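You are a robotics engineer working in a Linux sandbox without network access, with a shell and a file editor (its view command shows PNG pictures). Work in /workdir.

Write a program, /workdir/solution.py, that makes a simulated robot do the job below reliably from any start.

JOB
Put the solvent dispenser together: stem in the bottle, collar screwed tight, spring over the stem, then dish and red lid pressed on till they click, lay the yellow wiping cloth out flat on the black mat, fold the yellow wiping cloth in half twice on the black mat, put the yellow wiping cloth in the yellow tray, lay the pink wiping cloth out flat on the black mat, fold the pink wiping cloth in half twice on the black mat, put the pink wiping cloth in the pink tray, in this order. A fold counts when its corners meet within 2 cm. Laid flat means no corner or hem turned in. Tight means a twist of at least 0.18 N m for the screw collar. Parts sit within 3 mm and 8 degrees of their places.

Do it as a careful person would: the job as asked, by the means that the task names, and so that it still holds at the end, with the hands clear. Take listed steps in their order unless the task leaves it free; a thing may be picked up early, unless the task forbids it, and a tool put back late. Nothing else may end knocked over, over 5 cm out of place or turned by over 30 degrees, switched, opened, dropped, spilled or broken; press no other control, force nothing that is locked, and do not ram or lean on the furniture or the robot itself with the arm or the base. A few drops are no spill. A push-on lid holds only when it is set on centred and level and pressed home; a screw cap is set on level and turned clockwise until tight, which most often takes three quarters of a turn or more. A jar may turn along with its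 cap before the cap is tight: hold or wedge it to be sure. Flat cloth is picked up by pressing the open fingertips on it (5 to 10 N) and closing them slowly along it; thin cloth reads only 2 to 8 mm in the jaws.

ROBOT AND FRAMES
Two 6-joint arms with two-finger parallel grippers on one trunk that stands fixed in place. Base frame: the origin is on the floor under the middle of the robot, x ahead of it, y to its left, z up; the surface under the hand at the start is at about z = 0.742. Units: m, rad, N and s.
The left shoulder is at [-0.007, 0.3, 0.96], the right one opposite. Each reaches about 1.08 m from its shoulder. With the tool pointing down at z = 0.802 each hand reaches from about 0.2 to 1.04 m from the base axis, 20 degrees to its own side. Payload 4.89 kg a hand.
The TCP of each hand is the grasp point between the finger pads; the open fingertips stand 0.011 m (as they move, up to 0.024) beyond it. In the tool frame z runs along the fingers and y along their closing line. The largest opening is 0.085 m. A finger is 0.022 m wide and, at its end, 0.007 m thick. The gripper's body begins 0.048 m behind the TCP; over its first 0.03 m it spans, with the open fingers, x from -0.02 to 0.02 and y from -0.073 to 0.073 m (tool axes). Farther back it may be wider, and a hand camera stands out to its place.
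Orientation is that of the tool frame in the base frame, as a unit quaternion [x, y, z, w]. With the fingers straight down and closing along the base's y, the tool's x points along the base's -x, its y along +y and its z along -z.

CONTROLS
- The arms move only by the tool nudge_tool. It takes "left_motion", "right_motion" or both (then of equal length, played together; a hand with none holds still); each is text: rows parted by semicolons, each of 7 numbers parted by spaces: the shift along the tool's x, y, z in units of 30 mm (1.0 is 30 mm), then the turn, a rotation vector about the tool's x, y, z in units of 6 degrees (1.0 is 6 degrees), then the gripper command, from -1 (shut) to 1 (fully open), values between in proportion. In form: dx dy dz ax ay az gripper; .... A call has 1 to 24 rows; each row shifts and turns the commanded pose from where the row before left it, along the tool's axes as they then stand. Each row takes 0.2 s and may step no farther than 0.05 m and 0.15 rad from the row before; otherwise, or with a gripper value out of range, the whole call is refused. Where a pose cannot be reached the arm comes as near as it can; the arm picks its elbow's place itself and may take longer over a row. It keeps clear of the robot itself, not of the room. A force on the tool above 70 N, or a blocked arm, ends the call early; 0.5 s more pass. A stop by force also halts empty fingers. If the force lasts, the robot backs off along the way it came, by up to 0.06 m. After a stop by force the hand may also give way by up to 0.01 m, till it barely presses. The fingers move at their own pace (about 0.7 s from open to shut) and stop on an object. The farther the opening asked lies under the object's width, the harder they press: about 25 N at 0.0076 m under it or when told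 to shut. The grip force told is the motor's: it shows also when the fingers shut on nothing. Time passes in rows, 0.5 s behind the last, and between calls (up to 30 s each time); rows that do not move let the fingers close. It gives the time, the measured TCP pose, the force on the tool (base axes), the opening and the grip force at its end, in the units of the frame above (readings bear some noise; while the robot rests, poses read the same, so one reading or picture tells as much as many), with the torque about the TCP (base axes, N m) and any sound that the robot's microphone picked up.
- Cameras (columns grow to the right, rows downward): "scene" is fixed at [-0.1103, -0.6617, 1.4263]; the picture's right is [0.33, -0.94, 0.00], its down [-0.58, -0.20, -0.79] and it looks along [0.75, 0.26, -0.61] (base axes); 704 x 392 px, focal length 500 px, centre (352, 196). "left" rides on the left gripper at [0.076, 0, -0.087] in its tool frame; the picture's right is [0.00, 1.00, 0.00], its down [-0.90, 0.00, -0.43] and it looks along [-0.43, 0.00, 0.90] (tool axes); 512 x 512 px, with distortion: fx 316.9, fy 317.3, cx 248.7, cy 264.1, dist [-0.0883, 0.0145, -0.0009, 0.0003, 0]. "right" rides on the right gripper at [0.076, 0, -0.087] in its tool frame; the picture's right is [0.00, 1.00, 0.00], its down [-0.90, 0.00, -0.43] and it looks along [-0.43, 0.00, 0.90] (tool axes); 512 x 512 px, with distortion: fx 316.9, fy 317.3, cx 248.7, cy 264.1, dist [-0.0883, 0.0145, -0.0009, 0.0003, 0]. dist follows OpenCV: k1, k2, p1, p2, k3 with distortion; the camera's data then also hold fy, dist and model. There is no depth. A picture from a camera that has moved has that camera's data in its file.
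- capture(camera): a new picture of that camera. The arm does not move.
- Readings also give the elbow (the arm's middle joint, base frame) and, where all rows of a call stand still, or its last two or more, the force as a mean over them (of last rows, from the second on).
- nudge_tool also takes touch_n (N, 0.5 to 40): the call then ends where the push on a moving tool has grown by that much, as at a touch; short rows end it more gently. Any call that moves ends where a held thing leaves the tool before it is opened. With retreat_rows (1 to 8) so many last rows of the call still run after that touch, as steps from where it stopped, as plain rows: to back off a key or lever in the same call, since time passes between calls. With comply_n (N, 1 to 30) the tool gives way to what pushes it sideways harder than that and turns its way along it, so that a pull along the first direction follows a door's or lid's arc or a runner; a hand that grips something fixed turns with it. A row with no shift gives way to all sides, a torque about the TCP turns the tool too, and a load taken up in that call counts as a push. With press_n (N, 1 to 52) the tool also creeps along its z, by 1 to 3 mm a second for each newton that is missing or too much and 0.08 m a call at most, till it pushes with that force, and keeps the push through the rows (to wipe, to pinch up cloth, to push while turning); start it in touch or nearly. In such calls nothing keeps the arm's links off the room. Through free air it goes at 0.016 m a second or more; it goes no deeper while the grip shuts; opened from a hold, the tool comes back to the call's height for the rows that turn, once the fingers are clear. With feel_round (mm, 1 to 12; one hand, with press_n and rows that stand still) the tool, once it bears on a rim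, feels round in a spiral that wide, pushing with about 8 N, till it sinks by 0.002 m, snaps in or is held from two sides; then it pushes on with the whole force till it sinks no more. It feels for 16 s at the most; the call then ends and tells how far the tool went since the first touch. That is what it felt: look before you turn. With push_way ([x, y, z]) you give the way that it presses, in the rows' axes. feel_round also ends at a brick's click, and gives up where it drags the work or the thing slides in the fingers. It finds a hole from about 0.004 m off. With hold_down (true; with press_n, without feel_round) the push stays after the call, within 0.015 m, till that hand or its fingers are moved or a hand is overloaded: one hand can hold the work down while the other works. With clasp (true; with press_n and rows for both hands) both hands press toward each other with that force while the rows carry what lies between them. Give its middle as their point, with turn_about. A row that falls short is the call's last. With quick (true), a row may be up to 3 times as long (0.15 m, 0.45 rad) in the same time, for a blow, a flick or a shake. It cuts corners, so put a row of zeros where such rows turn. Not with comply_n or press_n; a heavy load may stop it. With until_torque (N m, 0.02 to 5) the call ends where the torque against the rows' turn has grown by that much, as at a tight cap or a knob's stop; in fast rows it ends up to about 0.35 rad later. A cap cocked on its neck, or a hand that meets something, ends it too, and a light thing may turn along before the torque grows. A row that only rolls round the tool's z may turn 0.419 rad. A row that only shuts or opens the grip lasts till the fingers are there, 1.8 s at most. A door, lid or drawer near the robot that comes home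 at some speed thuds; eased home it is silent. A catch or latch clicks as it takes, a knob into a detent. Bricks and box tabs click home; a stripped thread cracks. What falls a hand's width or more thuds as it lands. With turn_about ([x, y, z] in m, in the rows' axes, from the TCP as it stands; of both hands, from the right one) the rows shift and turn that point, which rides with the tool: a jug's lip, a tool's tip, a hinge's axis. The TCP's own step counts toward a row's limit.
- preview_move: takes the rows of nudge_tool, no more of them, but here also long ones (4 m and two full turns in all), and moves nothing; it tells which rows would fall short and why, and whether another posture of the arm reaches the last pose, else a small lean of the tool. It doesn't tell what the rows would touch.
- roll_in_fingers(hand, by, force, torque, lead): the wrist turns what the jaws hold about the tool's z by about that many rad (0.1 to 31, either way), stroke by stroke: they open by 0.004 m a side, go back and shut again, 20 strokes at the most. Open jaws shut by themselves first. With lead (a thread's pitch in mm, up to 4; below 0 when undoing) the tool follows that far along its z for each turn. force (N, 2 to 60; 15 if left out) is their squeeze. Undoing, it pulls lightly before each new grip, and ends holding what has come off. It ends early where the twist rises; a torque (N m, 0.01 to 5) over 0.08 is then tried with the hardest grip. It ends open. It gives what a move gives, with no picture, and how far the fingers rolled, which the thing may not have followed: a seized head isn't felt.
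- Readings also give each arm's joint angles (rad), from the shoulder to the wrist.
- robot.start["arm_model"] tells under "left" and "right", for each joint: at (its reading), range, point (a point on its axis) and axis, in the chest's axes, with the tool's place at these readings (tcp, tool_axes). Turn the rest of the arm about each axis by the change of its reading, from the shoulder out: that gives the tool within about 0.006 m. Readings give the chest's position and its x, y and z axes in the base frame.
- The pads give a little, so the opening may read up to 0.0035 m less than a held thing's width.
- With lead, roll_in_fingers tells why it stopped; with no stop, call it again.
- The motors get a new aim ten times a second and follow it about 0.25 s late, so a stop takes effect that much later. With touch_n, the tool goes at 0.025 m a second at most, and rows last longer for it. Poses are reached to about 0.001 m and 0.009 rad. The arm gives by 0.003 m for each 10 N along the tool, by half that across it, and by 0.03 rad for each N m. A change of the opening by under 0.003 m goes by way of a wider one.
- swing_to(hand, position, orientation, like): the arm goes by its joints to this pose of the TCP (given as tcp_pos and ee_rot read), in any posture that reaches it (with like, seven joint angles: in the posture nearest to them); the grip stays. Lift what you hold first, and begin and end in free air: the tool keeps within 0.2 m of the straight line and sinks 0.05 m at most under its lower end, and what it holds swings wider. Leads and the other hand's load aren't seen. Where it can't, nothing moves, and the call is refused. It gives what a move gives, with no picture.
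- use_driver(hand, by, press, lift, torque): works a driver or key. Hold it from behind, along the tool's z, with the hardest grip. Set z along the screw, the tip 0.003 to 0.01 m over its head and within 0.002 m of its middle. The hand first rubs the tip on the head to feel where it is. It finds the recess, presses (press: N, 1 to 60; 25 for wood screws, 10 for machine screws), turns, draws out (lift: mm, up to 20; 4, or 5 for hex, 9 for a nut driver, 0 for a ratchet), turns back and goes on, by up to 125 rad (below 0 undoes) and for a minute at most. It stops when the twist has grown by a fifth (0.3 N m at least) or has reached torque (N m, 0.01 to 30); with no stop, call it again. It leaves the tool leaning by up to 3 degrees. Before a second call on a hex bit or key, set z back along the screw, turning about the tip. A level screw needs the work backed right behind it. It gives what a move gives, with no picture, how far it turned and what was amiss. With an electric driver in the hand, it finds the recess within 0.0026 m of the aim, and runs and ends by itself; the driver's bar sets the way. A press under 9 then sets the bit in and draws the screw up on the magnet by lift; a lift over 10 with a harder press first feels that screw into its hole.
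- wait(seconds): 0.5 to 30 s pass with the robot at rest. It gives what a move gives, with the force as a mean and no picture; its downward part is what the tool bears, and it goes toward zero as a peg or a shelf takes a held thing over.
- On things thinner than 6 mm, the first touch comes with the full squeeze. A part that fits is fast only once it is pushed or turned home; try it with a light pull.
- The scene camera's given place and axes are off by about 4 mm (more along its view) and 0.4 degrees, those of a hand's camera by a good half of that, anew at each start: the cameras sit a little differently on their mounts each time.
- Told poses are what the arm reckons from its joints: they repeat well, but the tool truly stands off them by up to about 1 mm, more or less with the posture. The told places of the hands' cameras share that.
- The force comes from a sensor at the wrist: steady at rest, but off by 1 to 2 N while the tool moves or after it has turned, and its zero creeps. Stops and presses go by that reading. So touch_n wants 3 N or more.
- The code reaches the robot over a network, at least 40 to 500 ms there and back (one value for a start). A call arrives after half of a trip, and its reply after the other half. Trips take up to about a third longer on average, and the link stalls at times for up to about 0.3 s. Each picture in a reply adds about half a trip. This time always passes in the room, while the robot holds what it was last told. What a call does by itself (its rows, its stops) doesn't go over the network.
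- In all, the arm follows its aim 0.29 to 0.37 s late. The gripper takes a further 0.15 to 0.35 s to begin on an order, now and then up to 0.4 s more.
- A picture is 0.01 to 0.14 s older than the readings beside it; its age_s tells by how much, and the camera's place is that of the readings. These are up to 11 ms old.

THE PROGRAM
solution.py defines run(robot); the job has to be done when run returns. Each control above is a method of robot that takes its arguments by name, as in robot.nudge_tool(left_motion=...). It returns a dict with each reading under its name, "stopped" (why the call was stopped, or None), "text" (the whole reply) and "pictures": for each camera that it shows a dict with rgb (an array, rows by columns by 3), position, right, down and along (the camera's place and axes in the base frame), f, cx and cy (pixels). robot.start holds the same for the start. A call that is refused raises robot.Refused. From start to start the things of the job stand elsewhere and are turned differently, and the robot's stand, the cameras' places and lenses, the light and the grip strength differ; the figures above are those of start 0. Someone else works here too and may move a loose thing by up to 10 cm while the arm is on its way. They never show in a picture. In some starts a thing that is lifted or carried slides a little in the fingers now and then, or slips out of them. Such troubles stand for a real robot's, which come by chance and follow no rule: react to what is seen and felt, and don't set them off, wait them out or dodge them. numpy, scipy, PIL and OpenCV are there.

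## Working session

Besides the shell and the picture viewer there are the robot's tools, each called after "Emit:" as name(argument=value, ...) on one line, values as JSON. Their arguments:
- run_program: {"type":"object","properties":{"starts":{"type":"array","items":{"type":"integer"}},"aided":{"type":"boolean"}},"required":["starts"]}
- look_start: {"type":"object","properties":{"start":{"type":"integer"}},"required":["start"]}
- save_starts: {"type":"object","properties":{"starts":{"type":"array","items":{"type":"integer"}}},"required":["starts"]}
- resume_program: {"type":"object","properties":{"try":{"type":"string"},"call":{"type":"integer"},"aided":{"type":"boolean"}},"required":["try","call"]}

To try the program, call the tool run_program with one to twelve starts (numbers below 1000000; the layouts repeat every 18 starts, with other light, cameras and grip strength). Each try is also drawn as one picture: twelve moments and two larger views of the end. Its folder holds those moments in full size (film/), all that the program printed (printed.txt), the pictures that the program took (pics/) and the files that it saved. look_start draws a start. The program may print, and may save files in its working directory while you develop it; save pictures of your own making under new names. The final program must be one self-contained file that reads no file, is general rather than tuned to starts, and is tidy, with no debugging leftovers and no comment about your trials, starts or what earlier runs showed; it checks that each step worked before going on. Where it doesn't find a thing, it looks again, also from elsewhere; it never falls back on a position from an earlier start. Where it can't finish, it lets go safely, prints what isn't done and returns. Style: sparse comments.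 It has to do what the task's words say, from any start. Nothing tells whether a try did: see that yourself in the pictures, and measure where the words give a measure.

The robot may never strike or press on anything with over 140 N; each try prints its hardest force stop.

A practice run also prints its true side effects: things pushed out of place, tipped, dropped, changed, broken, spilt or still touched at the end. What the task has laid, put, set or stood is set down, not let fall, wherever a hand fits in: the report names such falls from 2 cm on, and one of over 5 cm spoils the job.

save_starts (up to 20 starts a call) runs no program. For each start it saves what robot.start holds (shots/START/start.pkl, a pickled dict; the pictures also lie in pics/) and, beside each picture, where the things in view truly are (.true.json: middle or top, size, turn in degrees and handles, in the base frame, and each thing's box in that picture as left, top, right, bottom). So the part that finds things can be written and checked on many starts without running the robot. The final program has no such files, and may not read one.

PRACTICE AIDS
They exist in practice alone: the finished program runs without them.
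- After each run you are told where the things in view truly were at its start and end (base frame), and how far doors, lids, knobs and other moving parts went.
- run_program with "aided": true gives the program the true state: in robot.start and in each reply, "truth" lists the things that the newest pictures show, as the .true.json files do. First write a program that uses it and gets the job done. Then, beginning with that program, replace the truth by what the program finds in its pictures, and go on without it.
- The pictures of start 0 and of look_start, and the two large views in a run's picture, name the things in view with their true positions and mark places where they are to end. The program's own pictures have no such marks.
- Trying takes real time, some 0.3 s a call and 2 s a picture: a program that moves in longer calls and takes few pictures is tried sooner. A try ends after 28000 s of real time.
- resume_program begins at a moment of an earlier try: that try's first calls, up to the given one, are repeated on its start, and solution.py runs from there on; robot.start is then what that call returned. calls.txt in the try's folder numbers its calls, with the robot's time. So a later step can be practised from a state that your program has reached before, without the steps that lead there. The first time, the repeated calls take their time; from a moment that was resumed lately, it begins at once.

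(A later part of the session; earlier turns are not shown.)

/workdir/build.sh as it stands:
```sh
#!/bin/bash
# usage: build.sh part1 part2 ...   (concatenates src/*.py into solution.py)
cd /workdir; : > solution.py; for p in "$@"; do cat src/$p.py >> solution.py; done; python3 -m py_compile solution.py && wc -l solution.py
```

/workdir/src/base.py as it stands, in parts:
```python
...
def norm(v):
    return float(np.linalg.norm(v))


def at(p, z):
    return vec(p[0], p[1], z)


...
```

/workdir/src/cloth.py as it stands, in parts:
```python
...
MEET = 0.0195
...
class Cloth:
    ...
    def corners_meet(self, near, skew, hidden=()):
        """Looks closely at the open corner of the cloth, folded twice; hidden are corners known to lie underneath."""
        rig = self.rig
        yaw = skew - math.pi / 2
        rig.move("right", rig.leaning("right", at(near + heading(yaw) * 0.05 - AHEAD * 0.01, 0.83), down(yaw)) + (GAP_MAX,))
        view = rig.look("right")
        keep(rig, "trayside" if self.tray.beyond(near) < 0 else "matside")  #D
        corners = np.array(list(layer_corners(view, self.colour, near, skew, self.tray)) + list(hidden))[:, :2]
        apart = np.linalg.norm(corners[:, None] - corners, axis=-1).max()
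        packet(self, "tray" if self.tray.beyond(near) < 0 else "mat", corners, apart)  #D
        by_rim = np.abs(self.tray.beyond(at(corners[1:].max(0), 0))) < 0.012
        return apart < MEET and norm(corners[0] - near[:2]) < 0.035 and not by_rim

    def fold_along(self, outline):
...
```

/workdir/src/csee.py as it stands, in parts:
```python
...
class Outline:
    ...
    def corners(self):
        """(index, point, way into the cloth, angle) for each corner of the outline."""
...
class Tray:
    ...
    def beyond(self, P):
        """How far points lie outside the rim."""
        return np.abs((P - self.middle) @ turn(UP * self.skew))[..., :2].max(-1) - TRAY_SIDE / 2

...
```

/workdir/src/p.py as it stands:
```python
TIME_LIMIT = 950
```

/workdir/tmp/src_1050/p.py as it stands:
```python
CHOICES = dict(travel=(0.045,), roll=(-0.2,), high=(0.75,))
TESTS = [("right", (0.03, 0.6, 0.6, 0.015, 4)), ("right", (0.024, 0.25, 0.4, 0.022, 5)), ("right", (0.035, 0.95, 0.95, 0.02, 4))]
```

```bash
cd /workdir && cat src/csee.py src/cdbg.py src/dbg.py; cat story.py t9.py mock.py
```

```text
CLOTH_SIDE = 0.278
TRAY_SIDE = 0.19
TRAY_Z = 0.744
RIM_Z = 0.77
PACKET_Z = 0.75


class Outline:
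    """The outline of a cloth that lies on the table, counter-clockwise in steps of a millimetre."""

    def __init__(self, plan, contour):
        self.plan = plan
        self.mask = cv2.drawContours(np.zeros(plan.seen.shape, np.uint8), [contour], 0, 1, -1)
        self.area = cv2.contourArea(contour) * plan.cell ** 2
        self.whole = not (cv2.dilate(self.mask, np.ones((5, 5))) & ~plan.seen).any()
        pts = plan.world(ndimage.gaussian_filter1d(contour[:, 0].astype(float), 1.5, axis=0, mode="wrap"))
        s = np.r_[0, np.cumsum(np.linalg.norm(np.diff(pts, axis=0), axis=1))]
        pts = np.stack([np.interp(np.arange(0, s[-1], 0.001), s, pts[:, k]) for k in range(3)], -1)
        self.points = pts if np.cross(pts, np.roll(pts, -1, 0))[:, 2].sum() > 0 else pts[::-1]
        self.middle = plan.P[self.mask > 0].mean(0)
        self.depth = cv2.distanceTransform(self.mask, cv2.DIST_L2, 5) * plan.cell

    def bend(self, arm):
        a, b = self.points - np.roll(self.points, arm, 0), np.roll(self.points, -arm, 0) - self.points
        return np.arctan2(np.cross(a, b)[:, 2], (a * b).sum(1))

    def inset(self, p):
        """How far inside the outline a point lies."""
        j, i = np.clip(np.round(self.plan.pixel(p)).astype(int), 0, len(self.depth) - 1)
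        return float(self.depth[i, j])

    def outset(self, p):
        """How far outside the outline a point lies."""
        return float(np.linalg.norm((self.points - p)[:, :2], axis=1).min())

    def box(self):
        """The four corners of the smallest rectangle round the outline: near left, near right, far right, far left."""
        pts = np.array([at(p, MAT_Z) for p in cv2.boxPoints(cv2.minAreaRect(self.points[:, :2].astype(np.float32)))])
        return pts[np.argsort([(bearing(p - pts.mean(0)) - math.pi / 2) % (2 * math.pi) for p in pts])]

    def quad(self):
        """The outline's four outermost points, in the same order."""
        nl, nr, _, fl = self.box()
        left, ahead = unit(nl - nr), unit(fl - nl)
        return self.points[[np.argmax(self.points @ (i * left + j * ahead)) for i, j in ((1, -1), (-1, -1), (-1, 1), (1, 1))]]

    def tips(self):
        """Where the hems, drawn on straight, meet at the four corners."""
        out = []
        for corner in self.quad():
            i = np.argmin(np.linalg.norm(self.points - corner, axis=1))
            runs = [np.take(self.points, i + k * np.arange(35, 100), 0, mode="wrap") for k in (-1, 1)]
            (p, a), (q, b) = [(run.mean(0), np.linalg.svd(run - run.mean(0), full_matrices=False)[2][0]) for run in runs]
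            out.append(p + a * np.cross(q - p, b)[2] / (np.cross(a, b)[2] + 1e-9))
        return out

    def misfit(self, width, depth):
        """How far the outline is from a rectangle of that size."""
        quad, box = self.quad(), self.box()
        size = vec(width, depth, width, depth)
        short = size - np.linalg.norm(quad - np.roll(quad, -1, 0), axis=1)
        long = np.linalg.norm(box - np.roll(box, -1, 0), axis=1) - size
        dent = max(cv2.pointPolygonTest(quad[:, :2].astype(np.float32), (p[0], p[1]), True) for p in self.points[::3])
        log("misfit short", np.round(short * 1000), "long", np.round(long[:2] * 1000), "dent", round(dent * 1000), "area", self.area / width / depth, self.whole)  #D
        return max(short.max(), long.max() - 0.002, dent, (width * depth - self.area) / width)

    def fold_misfit(self, width, depth):
        """The same for a folded cloth, of which only the far corners have to be whole."""
        nl, nr, fr, fl = self.box()
        long = max(norm(nl - nr) - width, 1.2 * (norm(nl - fl) - depth))
        log("fold misfit", np.round(1000 * vec(norm(nl - nr) - width, norm(nl - fl) - depth, self.outset(fl), self.outset(fr))), "area", self.area / width / depth)  #D
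        return max(long, self.outset(fl) - 0.002, (self.outset(fr) - 0.002) * (width > depth), (width * depth - self.area) / width * 0.7)

    def corners(self):
        """(index, point, way into the cloth, angle) for each corner of the outline."""
        wide = self.bend(35)
        both = wide + self.bend(10)
        out = []
        for i in np.flatnonzero((both == ndimage.maximum_filter1d(both, 31, mode="wrap")) & (wide > 0.7)):
            p = self.points[i]
            a, b = (unit(self.points[(i + k) % len(self.points)] - p) for k in (-45, 45))
            out.append((i, p, unit(a + b), math.acos(np.clip(a @ b, -1, 1))))
        return out

    def hems(self):
        """(misfit, left corner, right corner) for the stretches on the near side that may be a whole hem."""
        out = []
        for i, p, _, a in self.corners():
            for j, q, _, b in self.corners():
                if 0.2 < norm(p - q) < 0.31 and 1.05 < bearing(p - q) < 2.65:
                    between = np.roll(self.points, -i, 0)[:(j - i) % len(self.points)]
                    bow = np.abs(np.cross(between - p, unit(q - p))[:, 2]).max()
                    skew = abs(a - math.pi / 2) + abs(b - math.pi / 2)
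                    out.append((abs(norm(p - q) - CLOTH_SIDE) / 0.02 + bow / 0.02 + skew / 0.4, p, q))
        return sorted(out, key=lambda hem: hem[0])


class Tray:
    """Where a tray stands."""

    def __init__(self, box):
        self.middle = at(box.mean(0), TRAY_Z)
        self.skew = wrap(4 * bearing(box[1] - box[0])) / 4

    def beyond(self, P):
        """How far points lie outside the rim."""
        return np.abs((P - self.middle) @ turn(UP * self.skew))[..., :2].max(-1) - TRAY_SIDE / 2

    def rim(self):
        """The rim as a row of upright cylinders."""
        return [(self.middle + (heading(a) + heading(a + math.pi / 2) * k) * TRAY_SIDE / 2, 0.005, RIM_Z)
                for a in self.skew + np.arange(4) * math.pi / 2 for k in np.linspace(-1, 1, 12)]


def patches(view, colour, plan, allowed=True):
    mask = ((plan.of(getattr(view.shades, colour)) > 0.5) & plan.seen & allowed).astype(np.uint8)
    mask = cv2.morphologyEx(mask, cv2.MORPH_OPEN, np.ones((3, 3)))
    contours = cv2.findContours(mask, cv2.RETR_EXTERNAL, cv2.CHAIN_APPROX_NONE)[0]
    return sorted((c for c in contours if cv2.contourArea(c) * plan.cell ** 2 > 0.003), key=cv2.contourArea, reverse=True)


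def find_cloth(view, colour, near, tray):
    plan = Plan(view, near, 0.3, MAT_Z + 0.003, 0.001)
    found = patches(view, colour, plan, np.minimum(tray.beyond(plan.P), tray.beyond(view.between(plan.P, RIM_Z))) > 0.008)
    return Outline(plan, found[0]) if found else None


def find_tray(view, colour, near):
    plan = Plan(view, near, 0.34, RIM_Z, 0.0015)
    for c in patches(view, colour, plan):
        rect = cv2.minAreaRect(c)
        if all(-0.01 < side * plan.cell - TRAY_SIDE < 0.025 for side in rect[1]) and cv2.contourArea(c) > 0.93 * np.prod(rect[1]):
            return Tray(plan.world(cv2.boxPoints(rect)))
    return None


def layer_corners(view, colour, near, skew, tray):
    """The far left corners of a folded cloth that show from above, the top layer's first; its edges cast thin shadows."""
    cell = 0.0005
    ahead, left = np.meshgrid(*[np.arange(0.04, -0.14, -cell)] * 2, indexing="ij")
    P = at(near, PACKET_Z) + ahead[..., None] * heading(skew) + left[..., None] * heading(skew + math.pi / 2)
    light = view.sample(np.log(view.rgb.sum(-1, np.float32) + 10), P)
    allowed = ndimage.maximum_filter(view.sample(getattr(view.shades, colour), P), 7) > 0.5
    allowed &= ndimage.minimum_filter(view.sample(view.free, P), 15) > 0.99
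    allowed &= (tray.beyond(P) > 0.012) | (np.maximum(tray.beyond(P), tray.beyond(view.between(P, RIM_Z))) < -0.0105)
    edges = np.zeros(light.shape, bool)
    for k in (1, -1):
        fine, coarse = (ndimage.gaussian_filter(light, (across, 4)[::k], order=(1, 0)[::k]) for across in (1.1, 3.5))
        step = (fine - coarse) * allowed
        noise = np.median(np.abs(step[140:220, 140:220]))
        log("noise", noise)  #D
        count, labels, stats, _ = cv2.connectedComponentsWithStats((step > 0.003 + 3 * noise).astype(np.uint8))
        real = (stats[:, 2:4].max(1) * cell > 0.012) & (ndimage.maximum(step, labels, np.arange(count)) > 0.008 + 5 * noise)
        edges |= real[labels] & (labels > 0)
    shape = np.array([(0, 0), (0.022, 0.009), (0.05, 0.028), (0.08, 0.06), (0.066, 0.074), (0.032, 0.042), (0.011, 0.018)])
    wedge = cv2.fillPoly(np.zeros((161, 161), np.float32), [np.int32(shape / cell)], 1)
    clear = cv2.filter2D(edges.astype(np.float32), -1, wedge, anchor=(0, 0), borderType=cv2.BORDER_CONSTANT) < 0.5
    top = np.argmax(np.where(clear, ahead + left, -1))
    outer = [np.argmax(np.where(edges, ahead * math.sin(a) + left * math.cos(a), -1)) for a in (0.5, 0.8, 1.1)]
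    layer_corners.edges = edges  #D
    corners = P.reshape(-1, 3)[[top] + outer] + heading(skew + math.pi / 4) * vec(0.0015, -0.0015, -0.0015, -0.0015)[:, None]
    return view.between(corners, PACKET_Z + vec(0.007, -0.002, -0.002, -0.002)[:, None])


def hanging_mask(view, colour, anchor):
    """The pixels of a cloth that hangs at anchor, and about where its lowest point is."""
    mask = cv2.morphologyEx((getattr(view.shades, colour) > 0.35).astype(np.uint8), cv2.MORPH_OPEN, np.ones((2, 2)))
    count, labels, stats, _ = cv2.connectedComponentsWithStats(mask)
    facing = unit(at(anchor - view.pos, 0))
    for label in 1 + np.argsort(-stats[1:, 4])[:4]:
        if stats[label, 4] > 300:
            rays = view.rays(np.argwhere(labels == label)[:, ::-1])
            P = view.pos + rays * (((anchor - view.pos) @ facing) / np.maximum(rays @ facing, 1e-3))[:, None]
            if P[:, 2].max() > view.pos[2] + 0.01 and norm((np.median(P, 0) - anchor)[:2]) < 0.12:
                return labels == label, P[P[:, 2] < P[:, 2].min() + 0.003].mean(0)
    return None, None


class Hull:
    """The room that a hanging cloth can fill, from its outlines at several turns round an upright axis."""

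    def __init__(self, axis, sights, low):
        g = np.arange(-0.12, 0.12, 0.003)
        self.heights = low + np.arange(-0.03, 0.11, 0.003)
        self.grid = np.stack(np.meshgrid(g, g, [0.0]), -1).reshape(-1, 3)
        self.outside = 0
        for view, mask, yaw in sights:
            away = 1 + cv2.distanceTransform((~mask).astype(np.uint8), cv2.DIST_L2, 3)
            P = at(axis, 0) + self.grid @ turn(UP * yaw).T + self.heights[:, None, None] * UP
            pixels = view.sample(away, P)
            metres = np.where(pixels < 0.9, 1, (pixels - 1) * np.linalg.norm(P - view.pos, axis=-1) / view.K[0, 0])
            self.outside = np.maximum(self.outside, metres)
        filled = self.outside.min(1) < 0.004
        self.low = self.heights[np.argmax(filled)] + 0.002 if filled.any() else None

    def ends(self, z):
        """The two ends of the level cut at z, from the axis and at yaw 0."""
        outside = self.outside[np.argmin(np.abs(self.heights - z))]
        pts = self.grid[outside < outside.min() + 0.003]
        middle = pts.mean(0)
        way = np.linalg.svd(pts - middle, full_matrices=False)[2][0]
        along = (pts - middle) @ way
        return pts[along < along.min() + 0.004].mean(0), pts[along > along.max() - 0.004].mean(0)


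def ctruth(rig, colour):
    return truth(rig.shot, colour + " wiping cloth")


def draw(rig, colour, o, tag, marks=()):
    t = ctruth(rig, colour)
    keep(rig, tag)
    if t: log("  T", tag, t["own_corners"], t["lies_open"], t["top_z"], {k: v for k, v in t.items() if k not in ("name", "centre", "corners", "top_z", "own_corners", "lies_open", "box")} or "")
    if o is None: return
    pl = o.plan
    im = pl.of(pl.view.rgb).copy()
    px = lambda p: tuple(int(round(x)) for x in pl.pixel(p))
    for i, p, into, ang in o.corners():
        cv2.circle(im, px(p), 5, (0, 255, 255), 1); cv2.putText(im, "%d" % math.degrees(ang), px(p), 0, 0.5, (255, 255, 255), 1)
    for k, c in enumerate(t["own_corners"] if t else []):
        cv2.circle(im, px(c), 4, ((255, 0, 0), (0, 0, 255))[k % 2], -1)
    for m in marks: cv2.circle(im, px(m), 6, (0, 255, 0), 2)
    cv2.putText(im, "%.2f a%.2f" % (t["lies_open"] if t else -1, o.area / CLOTH_SIDE ** 2), (5, len(im) - 10), 0, 1, (255, 255, 255), 2)
    save(tag, im)


def scene(rig, colour, tag):
    r = rig.robot.capture(camera="scene")
    t = truth(r, colour + " wiping cloth")
    if t: log("  S", tag, t["own_corners"], t["lies_open"], t["top_z"])
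    save(tag, r["pictures"]["scene"]["rgb"])


def flip(rig, colour, v, tag, uv=None):
    t = ctruth(rig, colour)
    im = v.rgb.copy()
    for k, c in enumerate(t["own_corners"] if t else []):
        q = tuple(int(x) for x in v.project(c)); cv2.circle(im, q, 4, ((255, 0, 0), (0, 0, 255))[k % 2], -1)
    if uv is not None: cv2.circle(im, (int(uv[0]), int(uv[1])), 7, (0, 255, 255), 1)
    if t: log("  H", tag, t["own_corners"])
    save(tag, im[::-1, ::-1])


def corners_now(c, tag):
    t = truth(c.rig.now, c.colour + " wiping cloth")
    if not t: return log("  ?", tag)
    C = np.array(t["own_corners"])
    k = np.argmin(C[:, 2])
    D = C[:, None] - C
    log("  %-8s" % tag, np.round(1000 * (np.delete(C, k, 0) - C[k])).astype(int).tolist(), "spread %.0f/%.0f" % (1000 * np.linalg.norm(D[..., :2], axis=-1).max(), 1000 * np.linalg.norm(D, axis=-1).max()), "K", np.round(C[k], 3).tolist(), "top", t["top_z"], "open", t["lies_open"], "gap", c.rig.gap("right"))


def packet(c, tag, corners, apart):
    t = ctruth(c.rig, c.colour)
    if t:
        C = np.array(t["own_corners"])
        C = C[np.argsort(C[:, 2])]
        D = C[:, None] - C
        log("  PACKET", tag, np.round(1000 * (C[1:] - C[0])).astype(int).tolist(), "spread %.0f/est%.0f" % (1000 * np.linalg.norm(D[..., :2], axis=-1).max(), 1000 * apart), "seen", np.round(1000 * (corners - C[0, :2])).astype(int).tolist(), "top", t["top_z"], "open", t["lies_open"], c.rig.now["time_s"])
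    else:
        log("  PACKET", tag, "spread ?/est%.0f" % (1000 * apart), c.rig.now["time_s"])


def log(*a):
    with open("log.txt", "a") as f:
        print(*[np.round(x, 4).tolist() if isinstance(x, (np.ndarray, float)) else x for x in a], file=f)


def show(rig, tag="", hand="right"):
    n = rig.now
    extra = {k: v for k, v in n.items() if not k.startswith(("left_", "right_", "chest", "right joints", "left joints", "stopped", "stops so", "hardest")) and k not in ("text", "time_s", "pictures", "truth", "arm_model")}
    log(tag, hand[0], "t", n["time_s"], "p", n[hand + "_tcp_pos"], "F", n[hand + "_ft_force"], "gap", n[hand + "_finger_gap"], (n["stopped"] or "")[:90], extra or "")


def truth(reply, name):
    for t in reply.get("truth", []):
        if t["name"] == name:
            return t


def variant(robot, n):
    return int(round(robot.start["pictures"]["scene"]["position"][0] * 1e4)) % n


_saved = [0]
def save(tag, im):
    _saved[0] += 1
    cv2.imwrite("v%02d_%s.png" % (_saved[0], tag), im[:, :, ::-1] if im.ndim == 3 else im)


import json
def shot(g, cam, tag):
    r = g.robot.capture(camera=cam)
    d = r["pictures"][cam]
    _saved[0] += 1
    name = "s%02d_%s" % (_saved[0], tag)
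    cv2.imwrite(name + ".png", d["rgb"][:, :, ::-1])
    meta = {k: (v.tolist() if isinstance(v, np.ndarray) else v) for k, v in d.items() if k != "rgb"}
    meta["truth"] = r.get("truth", [])
    if cam in HANDS:
        meta["tcp"], meta["tool"] = [x.tolist() for x in g.pose(cam)]
        meta["gap"] = g.gap(cam)
    json.dump(meta, open(name + ".json", "w"), default=str)
    return View(d), r


def tell(rig, tag, h="right"):
    n = rig.now
    log(tag, n["time_s"], n[h + "_tcp_pos"], "yaw %.2f" % angles(rig.pose(h)[1])[0], "F", n[h + "_ft_force"], "Tz", n[h + "_torque"][2], "gap", n[h + "_finger_gap"], ("STOP" + n["stopped"].split(":")[1][:28] if n["stopped"] and ":" in n["stopped"] else n["stopped"] or ""), [l[:120] for l in n["text"].split("\n") if not l.startswith(("left", "right", "time", "chest", "stopped"))] or "")


def things(rig, *names):
    r = rig.robot.capture(camera="scene")
    log("   ", [(t["name"].split()[-1], t.get("centre"), t.get("yaw"), t.get("tilt")) for t in r.get("truth", []) if any(k in t["name"] for k in names)])


def keep(g, tag):
    cam, d = next(iter(g.shot["pictures"].items()))
    _saved[0] += 1
    name = "s%02d_%s" % (_saved[0], tag)
    cv2.imwrite(name + ".png", d["rgb"][:, :, ::-1])
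    meta = {k: (v.tolist() if isinstance(v, np.ndarray) else v) for k, v in d.items() if k != "rgb"}
    meta["truth"] = g.shot.get("truth", [])
    meta["tcp"], meta["tool"] = [x.tolist() for x in g.pose(cam)]
    meta["position"] = (np.array(d["position"]) - g.pose(cam)[1] @ g.bias[cam]).tolist()
    meta["gap"] = g.gap(cam)
    json.dump(meta, open(name + ".json", "w"), default=str)


_plain = Rig.call
def _traced(self, name, **args):
    n = _plain(self, name, **args)
    with open("trace.txt", "a") as f:
        for h in HANDS:
            if h + "_motion" in args or args.get("hand") == h:
                opts = {k: v for k, v in args.items() if "motion" not in k and k not in ("hand", "push_way")}
                print(n["time_s"], h[0], "n%d" % (args.get(h + "_motion", "").count(";") + 1), n[h + "_tcp_pos"], np.round(angles(self.pose(h)[1]), 2).tolist(), "F", n[h + "_ft_force"], "Tz", n[h + "_torque"][2], "gap", n[h + "_finger_gap"], n[h + "_grip_force"], opts or "",
                      (n["stopped"] or "").split(":")[-1][:45], [l[:200] for l in n["text"].split("\n") if not l.startswith(("left_", "right_", "right joints", "left joints", "time", "chest", "stopped"))] or "", file=f)
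    return n
Rig.call = _traced


def inhand(rig, name):
    p, R = rig.pose("right")
    for t in rig.shot.get("truth", []):
        if name in t["name"] and "centre" in t:
            log("inhand", name, (np.array(t["centre"]) - p) @ R, t.get("tilt"))
import sys,glob,re
# one line per run: the sequence of steps
for r in sorted(glob.glob('runs/%s*'%sys.argv[1])):
    out=[]; op=None
    for l in open(r+'/log.txt'):
        w=l.split() or ['']
        if l.startswith('  T'):
            m=re.search(r'\]\] ([\d.]+)',l); 
            out.append({'lay':'','heap':'PICK','fold1':'F1','fold2':'F2'}.get(w[1],w[1])+('(%s)'%m.group(1).lstrip('0') if w[1]=='lay' else ''))
        elif w[0]=='took': out.append(w[1][0]+('A' if w[2]=='0.014' else 'Q')+('' if float(w[3])>=.0008 else '-'))
        elif w[0]=='closed' and w[1]=='0.032': out.append('RELAY')
        elif w[0]=='pinched' and min(eval(l[8:]))<=.0012: out.append('miss')
        elif w[0]=='unroll': out.append('unroll')
        elif w[0]=='scooped': out.append('sc%.1f'%(1000*float(w[2])))
        elif w[0] in('TROUBLE','FAILED'): out.append('!!'+' '.join(w[1:])[-42:]+'!!')
        elif w[0]=='end': out.append('END '+re.search(r'spread (\S+)',l).group(1))
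        elif w[0]=='PACKET': out.append(w[1]+' '+re.search(r'spread (\S+)',l).group(1))
        elif w[0]=='settle': out.append('SETTLE')
        elif w[0]=='behind' and w[1]=='True': out.append('BEHIND')
        elif w[0]=='LOST': out.append(l.strip())
        elif w[0] in('DISPENSER','CLOTH'): out.append('['+l.strip()+']\n   ')
        elif w[0]=='DONE': out.append(l.strip())
    print(r[9:],' '.join(out))
from mock import *
import traceback
ns=src('base','see','csee','rig','dbg','cdbg','disp','cloth','main','p'); globals().update(ns)
for k in ('keep','draw','scene','flip','peek_tray','corners_now','save'): ns[k]=lambda *a,**k:None
ns['log']=print
class O:
    whole=True
    def __init__(s,c,w,d,a=0):
        s.q=c+np.array([(-d/2,w/2,0),(-d/2,-w/2,0),(d/2,-w/2,0),(d/2,w/2,0)])@turn(UP*a).T; s.middle=c
    def box(s): return s.q
    def quad(s): return s.q
    def outset(s,p): return .014
for n,mat in ((13,vec(.65,-.485,.742)),(13,vec(.55,-.335,.742)),(13,vec(.55,-.485,.742))):
    r=Fake(n,'/workdir/runs/016_start162/s27_lay3.png'); os.chdir('/workdir/tmp/m')
    rig=Rig(r); rig.wall=mat[0]+.445; c=Cloth(rig,mat,'yellow',[]); c.look(mat,1.0)
    c.tray=Tray(O(mat+vec(.2,-.29,0),.19,.19,.1).q)
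    c.folded=lambda centre,w,s: O(centre,w,.139,.03)
    c.locate_tray=lambda:None
    def T(name,f):
        try: print(name,'->',f())
        except Trouble as t: print(name,'TROUBLE',t)
        except Exception: traceback.print_exc()
    o=O(mat,.278,.278,.05)
    T('relay',lambda:c.relay(o.q[0],o.q[1],True)); T('relay',lambda:c.relay(o.q[0],o.q[1],False))
    T('f1',lambda:c.fold_across(o))
    o=O(mat-vec(.05,0,0),.278,.139,.05)
    T('f2',lambda:c.fold_along(o))
    o=O(mat+vec(-.05,.08,0),.139,.139,.05)
    T('settle',lambda:c.settle(o))
    T('meet',lambda:c.corners_meet(o.q[3],0.0,[o.q[3]]))
    T('stow',lambda:c.stow(o))
    T('pick',lambda:c.pick_up(None))
    T('down',lambda:c.set_down())
    clear_hands(rig); print(rig.pose('left')[0],rig.pose('right')[0])
import pickle,os,copy
from off import *
from scipy.spatial.transform import Rotation as Rot
class Fake:
    class Refused(Exception): pass
    def __init__(s,n,pic):
        s.start=pickle.load(open(f'/workdir/shots/{n}/start.pkl','rb')); s.now={k:v for k,v in s.start.items() if k!='pictures'}; s.pic=load(pic); s.t=0
        s.now['text']=''; s.now['stopped']=None
    def nudge_tool(s,**a):
        n=dict(s.now)
        for h in ('left','right'):
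            if h+'_motion' not in a: continue
            p=np.array(n[h+'_tcp_pos']); R=Rot.from_quat(n[h+'_ee_rot']).as_matrix()
            rows=[list(map(float,r.split())) for r in a[h+'_motion'].split(';')]
            assert len(rows)<=24
            for r in rows:
                d=np.array(r[:3])*.03; w=np.array(r[3:6])*np.radians(6); k=3 if a.get('quick') else 1
                if np.linalg.norm(d)>.05*k or np.linalg.norm(w)>(.419 if np.linalg.norm(d)+np.abs(w[:2]).sum()<1e-9 else .15*k): raise s.Refused(str(r))
                p=p+R@d; R=R@Rot.from_rotvec(w).as_matrix()
            n[h+'_tcp_pos']=np.round(p,4).tolist(); n[h+'_ee_rot']=Rot.from_matrix(R).as_quat().tolist(); n[h+'_finger_gap']=max(getattr(s,'min',.003),(r[6]+1)*.0425)
        s.t+=.2*len(rows)+.7; n['time_s']=round(s.t,1); s.now=n; return n
    def capture(s,camera):
        return dict(s.now,pictures={camera:s.pic},truth=s.pic['truth'])
```

```bash
cd /workdir && python3 - <<'E'
s=open('src/cloth.py').read()
s=s.replace('''        by_rim = np.abs(self.tray.beyond(at(corners[1:].max(0), 0))) < 0.012
        return apart < MEET and norm(corners[0] - near[:2]) < 0.035 and not by_rim
''','''        return apart < MEET and norm(corners[0] - near[:2]) < 0.035
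''')
open('src/cloth.py','w').write(s)
s=open('story.py').read()
s=s.replace("elif w[0]=='pinched' and min(eval(l[8:]))<=.0012: out.append('miss')","elif w[0]=='pinched':\n            g=eval(l[8:l.index(']')+1]); out.append('miss' if min(g)<=.0003 else 'p'+'/'.join('%.0f'%(1000*x) for x in g))")
open('story.py','w').write(s)
s=open('mock.py').read()
s=s.replace("n[h+'_finger_gap']=max(getattr(s,'min',.003),(r[6]+1)*.0425)","n[h+'_finger_gap']=max(getattr(s,'min',.006),(r[6]+1)*.0425); n[h+'_grip_force']=10")
open('mock.py','w').write(s)
E
python3 t9.py 2>&1 | cut -c1-200 | tail -60; cat src/disp.py
```

```text
behind True
scooped 0.049 0.006 -0.0039424560685796806 101.5 0.006 10
behind True
f2 TROUBLE the edge of the yellow cloth was not caught
settle
scooped 0.036 0.006 -0.00396615804820688 118.6 0.006 10
settle -> <__main__.O object at 0x7fe8af35f1d0>
noise 0.0
noise 0.0
  PACKET mat [[-2, 263, 0], [253, 24, 1], [232, 290, 6]] spread 371/est124 seen [[120, 405], [120, 281], [120, 281], [120, 281], [81, 369]] top 0.768 open 0.86 128.2
meet -> False
scooped 0.036 0.006 -0.00396615804820688 139.0 0.006 10
noise 0.0
noise 0.0
  PACKET tray [[-2, 263, 0], [253, 24, 1], [232, 290, 6]] spread 371/est148 seen [[359, 49], [212, 27], [212, 27], [212, 27]] top 0.768 open 0.86 152.9
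stow TROUBLE the yellow cloth does not lie folded in its tray
closed 0.025 [0.006] 160.2
pinched [0.006] [10]
pick -> True
down -> None
[0.45 0.15 1.  ] [ 0.5  -0.7   1.05]
closed 0.032 [0.006, 0.006] 10.0
pinched [0.006, 0.006] [10, 10]
stretch 0.19801306244291356 0.24801306208239848 False [0.006, 0.006]
relay -> True
closed 0.032 [0.006, 0.006] 28.9
pinched [0.006, 0.006] [10, 10]
stretch 0.2180322556767865 0.2680322556423182 False [0.006, 0.006]
relay -> True
closed 0.04 [0.006, 0.006] 48.2
pinched [0.006, 0.006] [10, 10]
f1 -> <__main__.O object at 0x7fe8af3b8870>
scooped 0.052 0.006 -0.0039424560685796806 68.1 0.006 10
behind False
noise 0.0029685232
noise 0.0021930132
  PACKET mat [[-2, 263, 0], [253, 24, 1], [232, 290, 6]] spread 371/est103 seen [[122, 246], [19, 247], [19, 247], [19, 247], [77, 203]] top 0.768 open 0.86 81.1
settle
scooped 0.036 0.006 -0.00396615804820688 91.9 0.006 10
noise 0.0034434367
noise 0.0026516528
  PACKET mat [[-2, 263, 0], [253, 24, 1], [232, 290, 6]] spread 371/est170 seen [[122, 157], [16, 156], [16, 156], [122, 24]] top 0.768 open 0.86 101.3
f2 TROUBLE the corners of the yellow cloth do not meet
settle
scooped 0.036 0.006 -0.00396615804820688 112.1 0.006 10
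settle -> <__main__.O object at 0x7fe8b08fa580>
noise 0.0031340704
noise 0.0020164577
  PACKET mat [[-2, 263, 0], [253, 24, 1], [232, 290, 6]] spread 371/est101 seen [[120, 257], [20, 259], [20, 259], [20, 259], [81, 219]] top 0.768 open 0.86 121.7
meet -> False
scooped 0.036 0.006 -0.00396615804820688 132.5 0.006 10
noise 0.0
noise 0.0
  PACKET tray [[-2, 263, 0], [253, 24, 1], [232, 290, 6]] spread 371/est9 seen [[359, -99], [364, -106], [364, -106], [364, -106]] top 0.768 open 0.86 146.4
stow TROUBLE the yellow cloth does not lie folded in its tray
closed 0.025 [0.006] 153.7
pinched [0.006] [10]
pick -> True
down -> None
[0.45 0.15 1.  ] [ 0.5  -0.7   1.05]


HOVER_Z = 0.915
SHAFT_Z = 0.863
STEM_GRIP = -0.046
TIGHT = 0.24
STEM_PITCH = math.radians(60)


def clearance(points, cylinders):
    """The least distance from the points to upright cylinders (centre, radius, top)."""
    c = np.array([(p[0], p[1], r, top) for p, r, top in cylinders])
    side = np.linalg.norm(points[:, None, :2] - c[:, :2], axis=-1) - c[:, 2]
    above = points[:, None, 2] - c[:, 3]
    return float(np.where((side > 0) & (above > 0), np.hypot(side, above), np.maximum(side, above)).min())


class Dispenser:
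    """Puts the dispenser together with the right hand."""

    def __init__(self, rig, mat):
        self.rig, self.mat = rig, mat
        self.neck = self.post = None
        self.top = NECK_Z
        self.loose = ["stem", "collar", "spring", "dish", "lid"]
        self.fitted = []
        self.places = {}
        self.tip_way = self.width = 0.0
        self.soft = []

    def go(self, *marks, **options):
        return self.rig.move("right", *marks, **options)

    def travel(self, p, R, opening=None):
        """Rises clear of the bottle and goes to a pose above the table."""
        now, held = self.rig.pose("right")
        clear = max(HOVER_Z, self.top + 0.05)
        marks = [self.rig.leaning("right", at(now, clear), held, self.rig.gap("right"))] if now[2] < clear - 0.01 else []
        return self.go(*marks, self.rig.leaning("right", p, R) + (() if opening is None else (opening,)))

    def floor(self, p):
        return MAT_Z if np.abs(p - self.mat)[:2].max() < MAT_SIDE / 2 + 0.01 else TABLE_Z

    def towers(self, margin=0.0):
        out = []
        if self.neck is not None:
            out += [(self.neck, 0.028 + margin, 0.815), (self.neck, (0.015 if self.top == NECK_Z else 0.022) + margin, self.top)]
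        if self.post is not None:
            out.append((self.post, 0.015 + margin, POST_Z))
        return out

    def obstacles(self, but):
        out = self.towers() + [(p, 0.004, 0.775) for p in self.soft]
        for name, p in self.places.items():
            if name == "stem" and but != name:
                out += [(p + heading(self.tip_way) * s, 0.008, 0.765) for s in np.linspace(-0.055, 0.055, 8)]
            elif name != but:
                out.append((p, PARTS[name][0], TABLE_Z + PARTS[name][1]))
        return out

    def spot(self, view, name, near, half):
        """Notes where the picture shows the part, if it does."""
        if name == "stem":
            p, way, score = find_stem(view, near, half, self.towers(0.003))
            if score > 0.42:
                self.places[name], self.tip_way = p, way
            return score > 0.42
        p, score = find_part(view, name, near, half, self.towers(0.003))
        if score > 0.52:
            self.places[name] = p
        return score > 0.52

    def survey(self, wanted):
        """Looks over the table from one place after another till the wanted things are found."""
        middle = self.mat + vec(0.2, 0.05, 0)
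        for dx, dy, z, yaw in ((0.19, 0.0, 1.06, 0), (0.25, 0.16, 1.02, 0), (0.29, -0.08, 1.0, 0), (0.0, 0.05, 1.06, 0),
                               (0.3, 0.05, 1.0, 1.5), (0.3, 0.1, 1.0, -1.5), (0.05, -0.12, 1.0, 0), (0.05, 0.25, 1.0, 0)):
            self.travel(at(self.mat + vec(dx, dy, 0), z), down(yaw), GAP_MAX)
            view = self.rig.look("right")
            if self.rig.wall == math.inf:
                self.rig.wall = find_wall(view, self.mat) or math.inf
                log("wall", self.rig.wall - self.mat[0])  #D
            if self.neck is None:
                p, score = find_bottle(view, middle, 0.25)
                self.neck = at(p, NECK_Z) if score > 0.55 else None
            if self.post is None:
                p, score = find_post(view, middle, 0.25)
                self.post = p if score > 0.8 else None
            for name in self.loose:
                if name not in self.places:
                    self.spot(view, name, middle, 0.33)
            if self.neck is not None and self.post is not None and self.rig.wall < math.inf and all(name in self.places for name in wanted):
                return
        if self.neck is None or any(name not in self.places for name in wanted):
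            raise Trouble("not all parts of the dispenser were found")

    def calibrate(self):
        """Sees the neck from three sides, which also tells how the camera sits on its mount."""
        for _ in range(3):
            seen, effects = [], []
            for yaw, beyond in ((-1.5, 0.0), (0.0, 0.0), (1.5, 0.0), (1.5, 0.075)):
                self.travel(at(self.neck + heading(yaw) * beyond, 0.925), down(yaw), GAP_MAX)
                view = self.rig.look("right")
                p, score = find_bottle(view, self.neck, 0.12)
                p, fit = edge_fit(view, at(p, NECK_Z), [(-view.shades.light, 0.011, NECK_Z, 0, 0.3)], 0.005)
                if score > 0.4 and fit > 0.7:
                    ray = p - view.pos
                    seen.append(p[:2])
                    effects.append(np.c_[np.eye(2), np.c_[np.eye(2), -ray[:2] / ray[2]] @ self.rig.pose("right")[1]])
                    self.neck = p
            if len(seen) == 4:
                x = np.linalg.lstsq(np.vstack(effects), np.concatenate(seen), rcond=None)[0]
                log("calib", x, np.vstack(effects) @ x - np.concatenate(seen))  #D
                if np.abs(np.vstack(effects) @ x - np.concatenate(seen)).max() < 0.001 and norm(x[2:]) < 0.012:
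                    self.neck = at(x, NECK_Z)
                    self.rig.bias["right"] += x[2:]
                    return
            self.neck = None
            self.survey(())
        raise Trouble("the bottle's neck was not found")

    def grasps(self, name):
        """Ways to take a part: (cost, TCP, orientation, opening, width)."""
        p = self.places[name]
        floor = self.floor(p)
        if name != "stem":
            width = 2 * PARTS[name][0]
            for yaw in np.radians(np.arange(-165, 166, 15)):
                for pitch in np.radians((0, 6, -6, 12, -12, 18, -18)):
                    R = down(yaw, pitch)
                    tip = at(p, floor + (0.005 if name == "dish" else 0.003) + 0.011 * abs(math.sin(pitch)))
                    tip += at(R[:, 2], 0) * 0.007
                    yield 0.1 * abs(yaw) + 3 * abs(pitch), tip - R[:, 2] * tip_length(width), R, width + 0.016, width
            return
        axis = heading(self.tip_way) * math.cos(STEM_SLOPE) - UP * math.sin(STEM_SLOPE)
        middle = at(p, floor + 0.011)
        R = down(wrap(self.tip_way + math.pi), STEM_PITCH + STEM_SLOPE - math.pi / 2)
        yield 0.0, middle + axis * STEM_GRIP - R[:, 2] * (tip_length(0.012) - 0.007), R, 0.036, 0.012
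        for yaw in (wrap(self.tip_way), wrap(self.tip_way + math.pi)):
            for pitch in np.radians((0, 10, -10, 20, -20)):
                for roll in np.radians((0, 8, -8, 16, -16)):
                    R = down(yaw, pitch, roll)
                    for along, width in ((-0.044, 0.012), (-0.012, 0.021)):
                        cost = 0.6 + 0.1 * abs(yaw) + abs(pitch) + 2 * abs(roll) + 0.2 * (width > 0.02)
                        yield cost, middle + axis * along - R[:, 2] * (tip_length(width) - 0.006), R, width + 0.02, width

    def choose(self, name):
        obstacles = self.obstacles(name)
        ranked = []
        for cost, p, R, opening, width in self.grasps(name):
            room = clearance(p + hand_points(opening) @ R.T, obstacles)
            if abs(angles(R)[0]) < 2.95:
                ranked.append((cost + 150 * max(0.0, 0.01 - room) + 400 * max(0.0, 0.002 - room), p, R, opening, width))
        for grasp in sorted(ranked, key=lambda g: g[0]):
            if all(self.rig.reaches("right", grasp[1] + UP * dz, grasp[2], grasp[3]) for dz in (0, 0.03)):
                return grasp[1:]
        raise Trouble("the %s lies out of reach" % name)

    def examine(self, name):
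        """Looks at the part from above its noted place; true if it still lies there."""
        before = self.places.pop(name)
        view = self.rig.look("right")
        if not self.spot(view, name, before, 0.03) and not self.spot(view, name, before, 0.13):
            return False
        if name != "stem":
            self.places[name], fit = refine_part(view, name, self.places[name], self.floor(self.places[name]))
            if fit < 0.35:
                del self.places[name]
                return False
        plan = Plan(view, self.places[name], 0.1, 0.76, 0.008)
        cloth = (plan.of(view.shades.pink) > 0.7) & plan.seen & ~plan.behind(self.towers(0.004))
        self.soft = list(plan.P[cloth])
        return norm((self.places[name] - before)[:2]) < 0.025

    def pick(self, name):
        """Takes the part; returns the pose in which it was gripped."""
        rig = self.rig
        for _ in range(8):
            if name not in self.places:
                self.survey([name])
            p, R, opening, width = self.choose(name)
            self.travel(at(self.places[name], HOVER_Z - 0.02), down(angles(R)[0]), GAP_MAX)
            if not self.examine(name):
                continue
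            p, R, opening, width = self.choose(name)
            self.go(rig.leaning("right", at(p, HOVER_Z - 0.02), R, opening) + (opening,), (p + UP * 0.03, R))
            if not self.go((p, R), step=0.01, touch_n=8) and abs(rig.grip("right", 0) - width + 0.001) < 0.003:
                tell(rig, "picked " + name)  #D
                self.width = rig.gap("right")
                return rig.pose("right")
            tell(rig, "missed " + name)  #D
            rig.grip("right", opening)
            self.go((p + UP * 0.03, R))
        raise Trouble("the %s could not be picked up" % name)

    def lift(self, p, R):
        return self.go((p + UP * 0.03, R), self.rig.leaning("right", at(p, max(HOVER_Z, self.top + 0.05)), R, 0.05))

    def holds(self):
        return abs(self.rig.gap("right") - self.width) < 0.003

    def relay_stem(self, p, R):
        """Lays the stem on a free part of the mat, its tip toward the robot's side."""
        centre = self.places.pop("stem")
        others = self.obstacles("stem")
        spots = [self.mat + vec(dx, dy, 0) for dx in (-0.08, -0.02) for dy in (0, -0.07, 0.07)]
        spot = max(spots, key=lambda s: min(0.1, clearance(s[None], others)))
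        yaw = angles(R)[0]
        spins = [wrap(way - self.tip_way) for way in np.radians(np.arange(100, 261, 10))]
        spin = min(spins, key=lambda a: abs(yaw + a) + 0.3 * abs(a))
        Z = turn(UP * spin)
        goal = at(spot + Z @ (p - centre), p[2] + MAT_Z - self.floor(centre))
        if self.lift(p, R) or self.go((at(goal, HOVER_Z), Z @ R), (goal + UP * 0.012, Z @ R)):
            return self.lost("stem")
        self.go((goal - UP * 0.001, Z @ R), step=0.005, touch_n=4)
        self.rig.grip("right", 0.04)
        self.places["stem"], self.tip_way = spot, wrap(self.tip_way + spin)

    def aim(self, R):
        """Measures where the bottle stands now, by what is on top of it."""
        for attempt in range(5):
            z = max(0.935, self.top + 0.07) + 0.04 * (attempt % 2)
            if self.travel(at(self.neck + vec(0.035, 0, 0), z), R):
                continue
            view = self.rig.look("right")
            keep(self.rig, "aim")  #D
            p, fit = edge_fit(view, self.neck, top_edges(view, self.fitted), 0.008)
            log("aim", self.fitted[-1:], p, fit)  #D
            if fit > 0.45 and norm(p - self.neck) < 0.007:
                self.neck = p
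                return view
            self.neck = p if fit > 0.45 else at(find_white(view, self.neck, 0.13)[0], NECK_Z)
        raise Trouble("the bottle was not found again")

    def done(self, name, top):
        self.fitted.append(name)
        self.loose.remove(name)
        self.places.pop(name, None)
        self.top = top

    def lost(self, name):
        log("LOST", name)  #D
        self.places.pop(name, None)
        self.rig.grip("right", GAP_MAX)

    def put_stem(self):
        rig = self.rig
        for _ in range(7):
            p, R = self.pick("stem")
            if abs(angles(R)[1] + math.pi / 2 - STEM_PITCH - STEM_SLOPE) > 0.015:
                self.relay_stem(p, R)
                continue
            rig.look("right")  #D
            keep(rig, "gripstem")  #D
            inhand(rig, "stem")  #D
            if not self.lift(p, R) and self.insert_stem():
                return self.done("stem", SHAFT_Z)
            self.lost("stem")
        raise Trouble("the stem could not be put in the bottle")

    def insert_stem(self):
        rig = self.rig
        for slant in (0, 0.12, 0, -0.12, 0.22):
            upright = down(0.0, STEM_PITCH + slant)
            self.aim(down(0.0))
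            seat = self.neck + UP * (-0.026 - STEM_GRIP) - upright[:, 2] * (tip_length(0.012) - 0.007)
            self.go((seat + UP * 0.115, down(0.0, 0.4)), (seat + UP * 0.105, upright))
            if not self.holds():
                return False
            rig.look("right")  #D
            keep(rig, "overstem")  #D
            inhand(rig, "stem")  #D
            touched = self.go((seat - UP * 0.003, upright), step=0.008, touch_n=5)
            tell(rig, "stem in")  #D
            log("seat", seat)  #D
            if touched and rig.pose("right")[0][2] < seat[2] + 0.025:
                rig.grip("right", 0.045)
                self.go((seat + UP * 0.02 - upright[:, 2] * 0.03, upright), (seat + UP * 0.08 - upright[:, 2] * 0.04, upright))
                return True
            self.go((seat + UP * 0.11, upright))
        raise Trouble("the stem does not go into the bottle")

    def bring(self, name, meets, rests):
        """Takes a round part and lowers it over the bottle, from where its foot meets it to where it rests."""
        rig = self.rig
        for _ in range(4):
            p, R = self.pick(name)
            centre = self.places.pop(name)
            rig.look("right")  #D
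            keep(rig, "grip" + name)  #D
            inhand(rig, name)  #D
            offset = turn(UP * -angles(R)[0]) @ (p - at(centre, self.floor(centre))) * vec(1, 0, 1)
            if self.lift(p, R):
                self.lost(name)
                continue
            R = down(0.0, angles(R)[1])
            for _ in range(3):
                if self.holds():
                    self.aim(R)
                    inhand(rig, name)  #D
                if not self.holds():
                    break
                if self.lower(R, offset, meets, rests):
                    return
            else:
                raise Trouble("the %s does not go on" % name)
            self.lost(name)
        raise Trouble("the %s slips out of the fingers" % name)

    def lower(self, R, offset, meets, rests):
        rig = self.rig
        snaps = rig.snaps

        def height():
            return rig.pose("right")[0][2] - offset[2] - rests

        self.go((at(self.neck, 0.895) + offset, R), (at(self.neck, meets + 0.005) + offset, R), step=0.025)
        for force, options in ((8, {}), (8, {}), (10, {"feel_round": 3})):
            if not self.holds():
                return False
            touched = self.go((at(self.neck, rests - 0.011) + offset, R), step=0.004, touch_n=5)
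            tell(rig, "sink %.4f" % height())  #D
            if not touched and rig.snaps == snaps:
                break
            if height() > 0.002:
                rig.press("right", force, **options)
                tell(rig, "feel %.4f" % height())  #D
            home = height() < 0.003 or rig.snaps > snaps
            rig.ease("right")
            if home:
                return self.holds()
        self.go((at(rig.pose("right")[0], 0.9 + offset[2]), R))
        return False

    def wind(self, opening, force):
        """Turns the collar through one sweep of the wrist, gripped or under the fingertips; returns its twist, or None if the grip slid."""
        rig = self.rig
        rig.grip("right", 0.054)
        axis = at(self.neck, 0.872 if opening else 0.85)
        yaw, idle = angles(rig.pose("right")[1])[0], rig.twist("right")
        start = 2.7 if yaw < 1 else -1.0
        self.go((axis + UP * 0.006, down(yaw)), (axis + UP * 0.006, down(start)))
        self.go((axis, down(start)))
        drag = (rig.twist("right") - idle) / (start - yaw)
        if abs(rig.grip("right", opening) - (opening or 2 * PARTS["collar"][0])) > 0.004:
            raise Trouble("the collar is not on the bottle")
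        if opening and not self.go((at(axis, 0.857), down(start)), step=0.003, touch_n=5):
            raise Trouble("the collar is not on the bottle")
        idle = rig.twist("right")
        # The push holds the bottle on the table, so that it does not turn along.
        rig.press("right", force)
        tell(rig, "press")  #D
        yaw, twist, stroke = start, 0.0, 1.35 if force < 16 else 0.5
        while twist is not None and twist < TIGHT and yaw - stroke > -2.75:
            rig.roll("right", stroke, force)
            p, R = rig.pose("right")
            yaw = angles(R)[0]
            twist = rig.twist("right") - idle - drag * (yaw - start)
            tell(rig, "turn %.2f" % twist)  #D
            if p[2] < 0.841:
                twist = None
            elif twist > 0.1:
                force, stroke = min(max(force + 4, 16), 40), 0.5
        self.neck = at(rig.pose("right")[0], NECK_Z)
        rig.ease("right")
        return twist

    def tighten(self):
        opening, force = 0, 8
        for _ in range(8):
            twist = self.wind(opening, force)
            if twist is None:
                opening, force = 0.024, 22
            elif twist >= TIGHT:
                return
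            elif twist > 0.13:
                force = max(force, 16)
        raise Trouble("the collar could not be screwed tight")

    def push_home(self, name, rests, snaps):
        """Presses on the top with the shut fingertips till it has clicked or stands at its height."""
        rig = self.rig
        z = rests + tip_length(0)
        for _ in range(2):
            self.aim(down())
            if rig.snaps > snaps:
                return
            self.go((at(self.neck, z + 0.03), down(), 0), (at(self.neck, z + 0.015), down()), step=0.01)
            if self.go((at(self.neck, z - 0.003), down()), step=0.005, touch_n=4):
                tell(rig, "touch")  #D
                for force in (15, 28, 40):
                    if rig.snaps == snaps:
                        rig.press("right", force, rows=5)
                        tell(rig, "push %.4f" % (rig.pose("right")[0][2] - z))  #D
            rig.ease("right")
            self.go((at(self.neck, z + 0.04), down()))
            rig.grip("right", GAP_MAX)
        if rig.snaps == snaps:
            raise Trouble("the %s did not click" % name)

    def assemble(self):
        rig = self.rig
        self.survey(self.loose)
        self.calibrate()
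        self.put_stem()
        self.bring("collar", 0.847, 0.8255)
        self.tighten()
        rig.grip("right", 0.06)
        self.done("collar", SHAFT_Z)
        things(rig, "bottle", "collar")  #D
        self.bring("spring", 0.863, 0.838)
        rig.grip("right", 0.04)
        self.done("spring", SHAFT_Z)
        for name, meets, rests, top in (("dish", 0.863, 0.8575, 0.8763), ("lid", 0.876, 0.866, 0.88)):
            snaps = rig.snaps
            self.bring(name, meets, rests)
            rig.grip("right", 2 * PARTS[name][0] + 0.018)
            self.done(name, top)
            self.push_home(name, top, snaps)
            things(rig, "bottle", name)  #D


def find_the_mat(rig):
    for x, y, z in ((0.52, -0.41, 1.17), (0.6, -0.3, 1.2), (0.6, -0.5, 1.2)):
        rig.play({"left": [(vec(0.36, 0.25, 1.05), down())], "right": [(vec(x, y, z), down(0, -0.2), GAP_MAX)]})
        mat = find_mat(rig.look("right"))
        if mat is not None:
            return mat
    raise Trouble("the black mat was not found")
```

```bash
cd /workdir && ./build.sh base see csee rig dbg cdbg disp cloth main p && cp solution.py sol_036.py
```

```text
1904 solution.py
```

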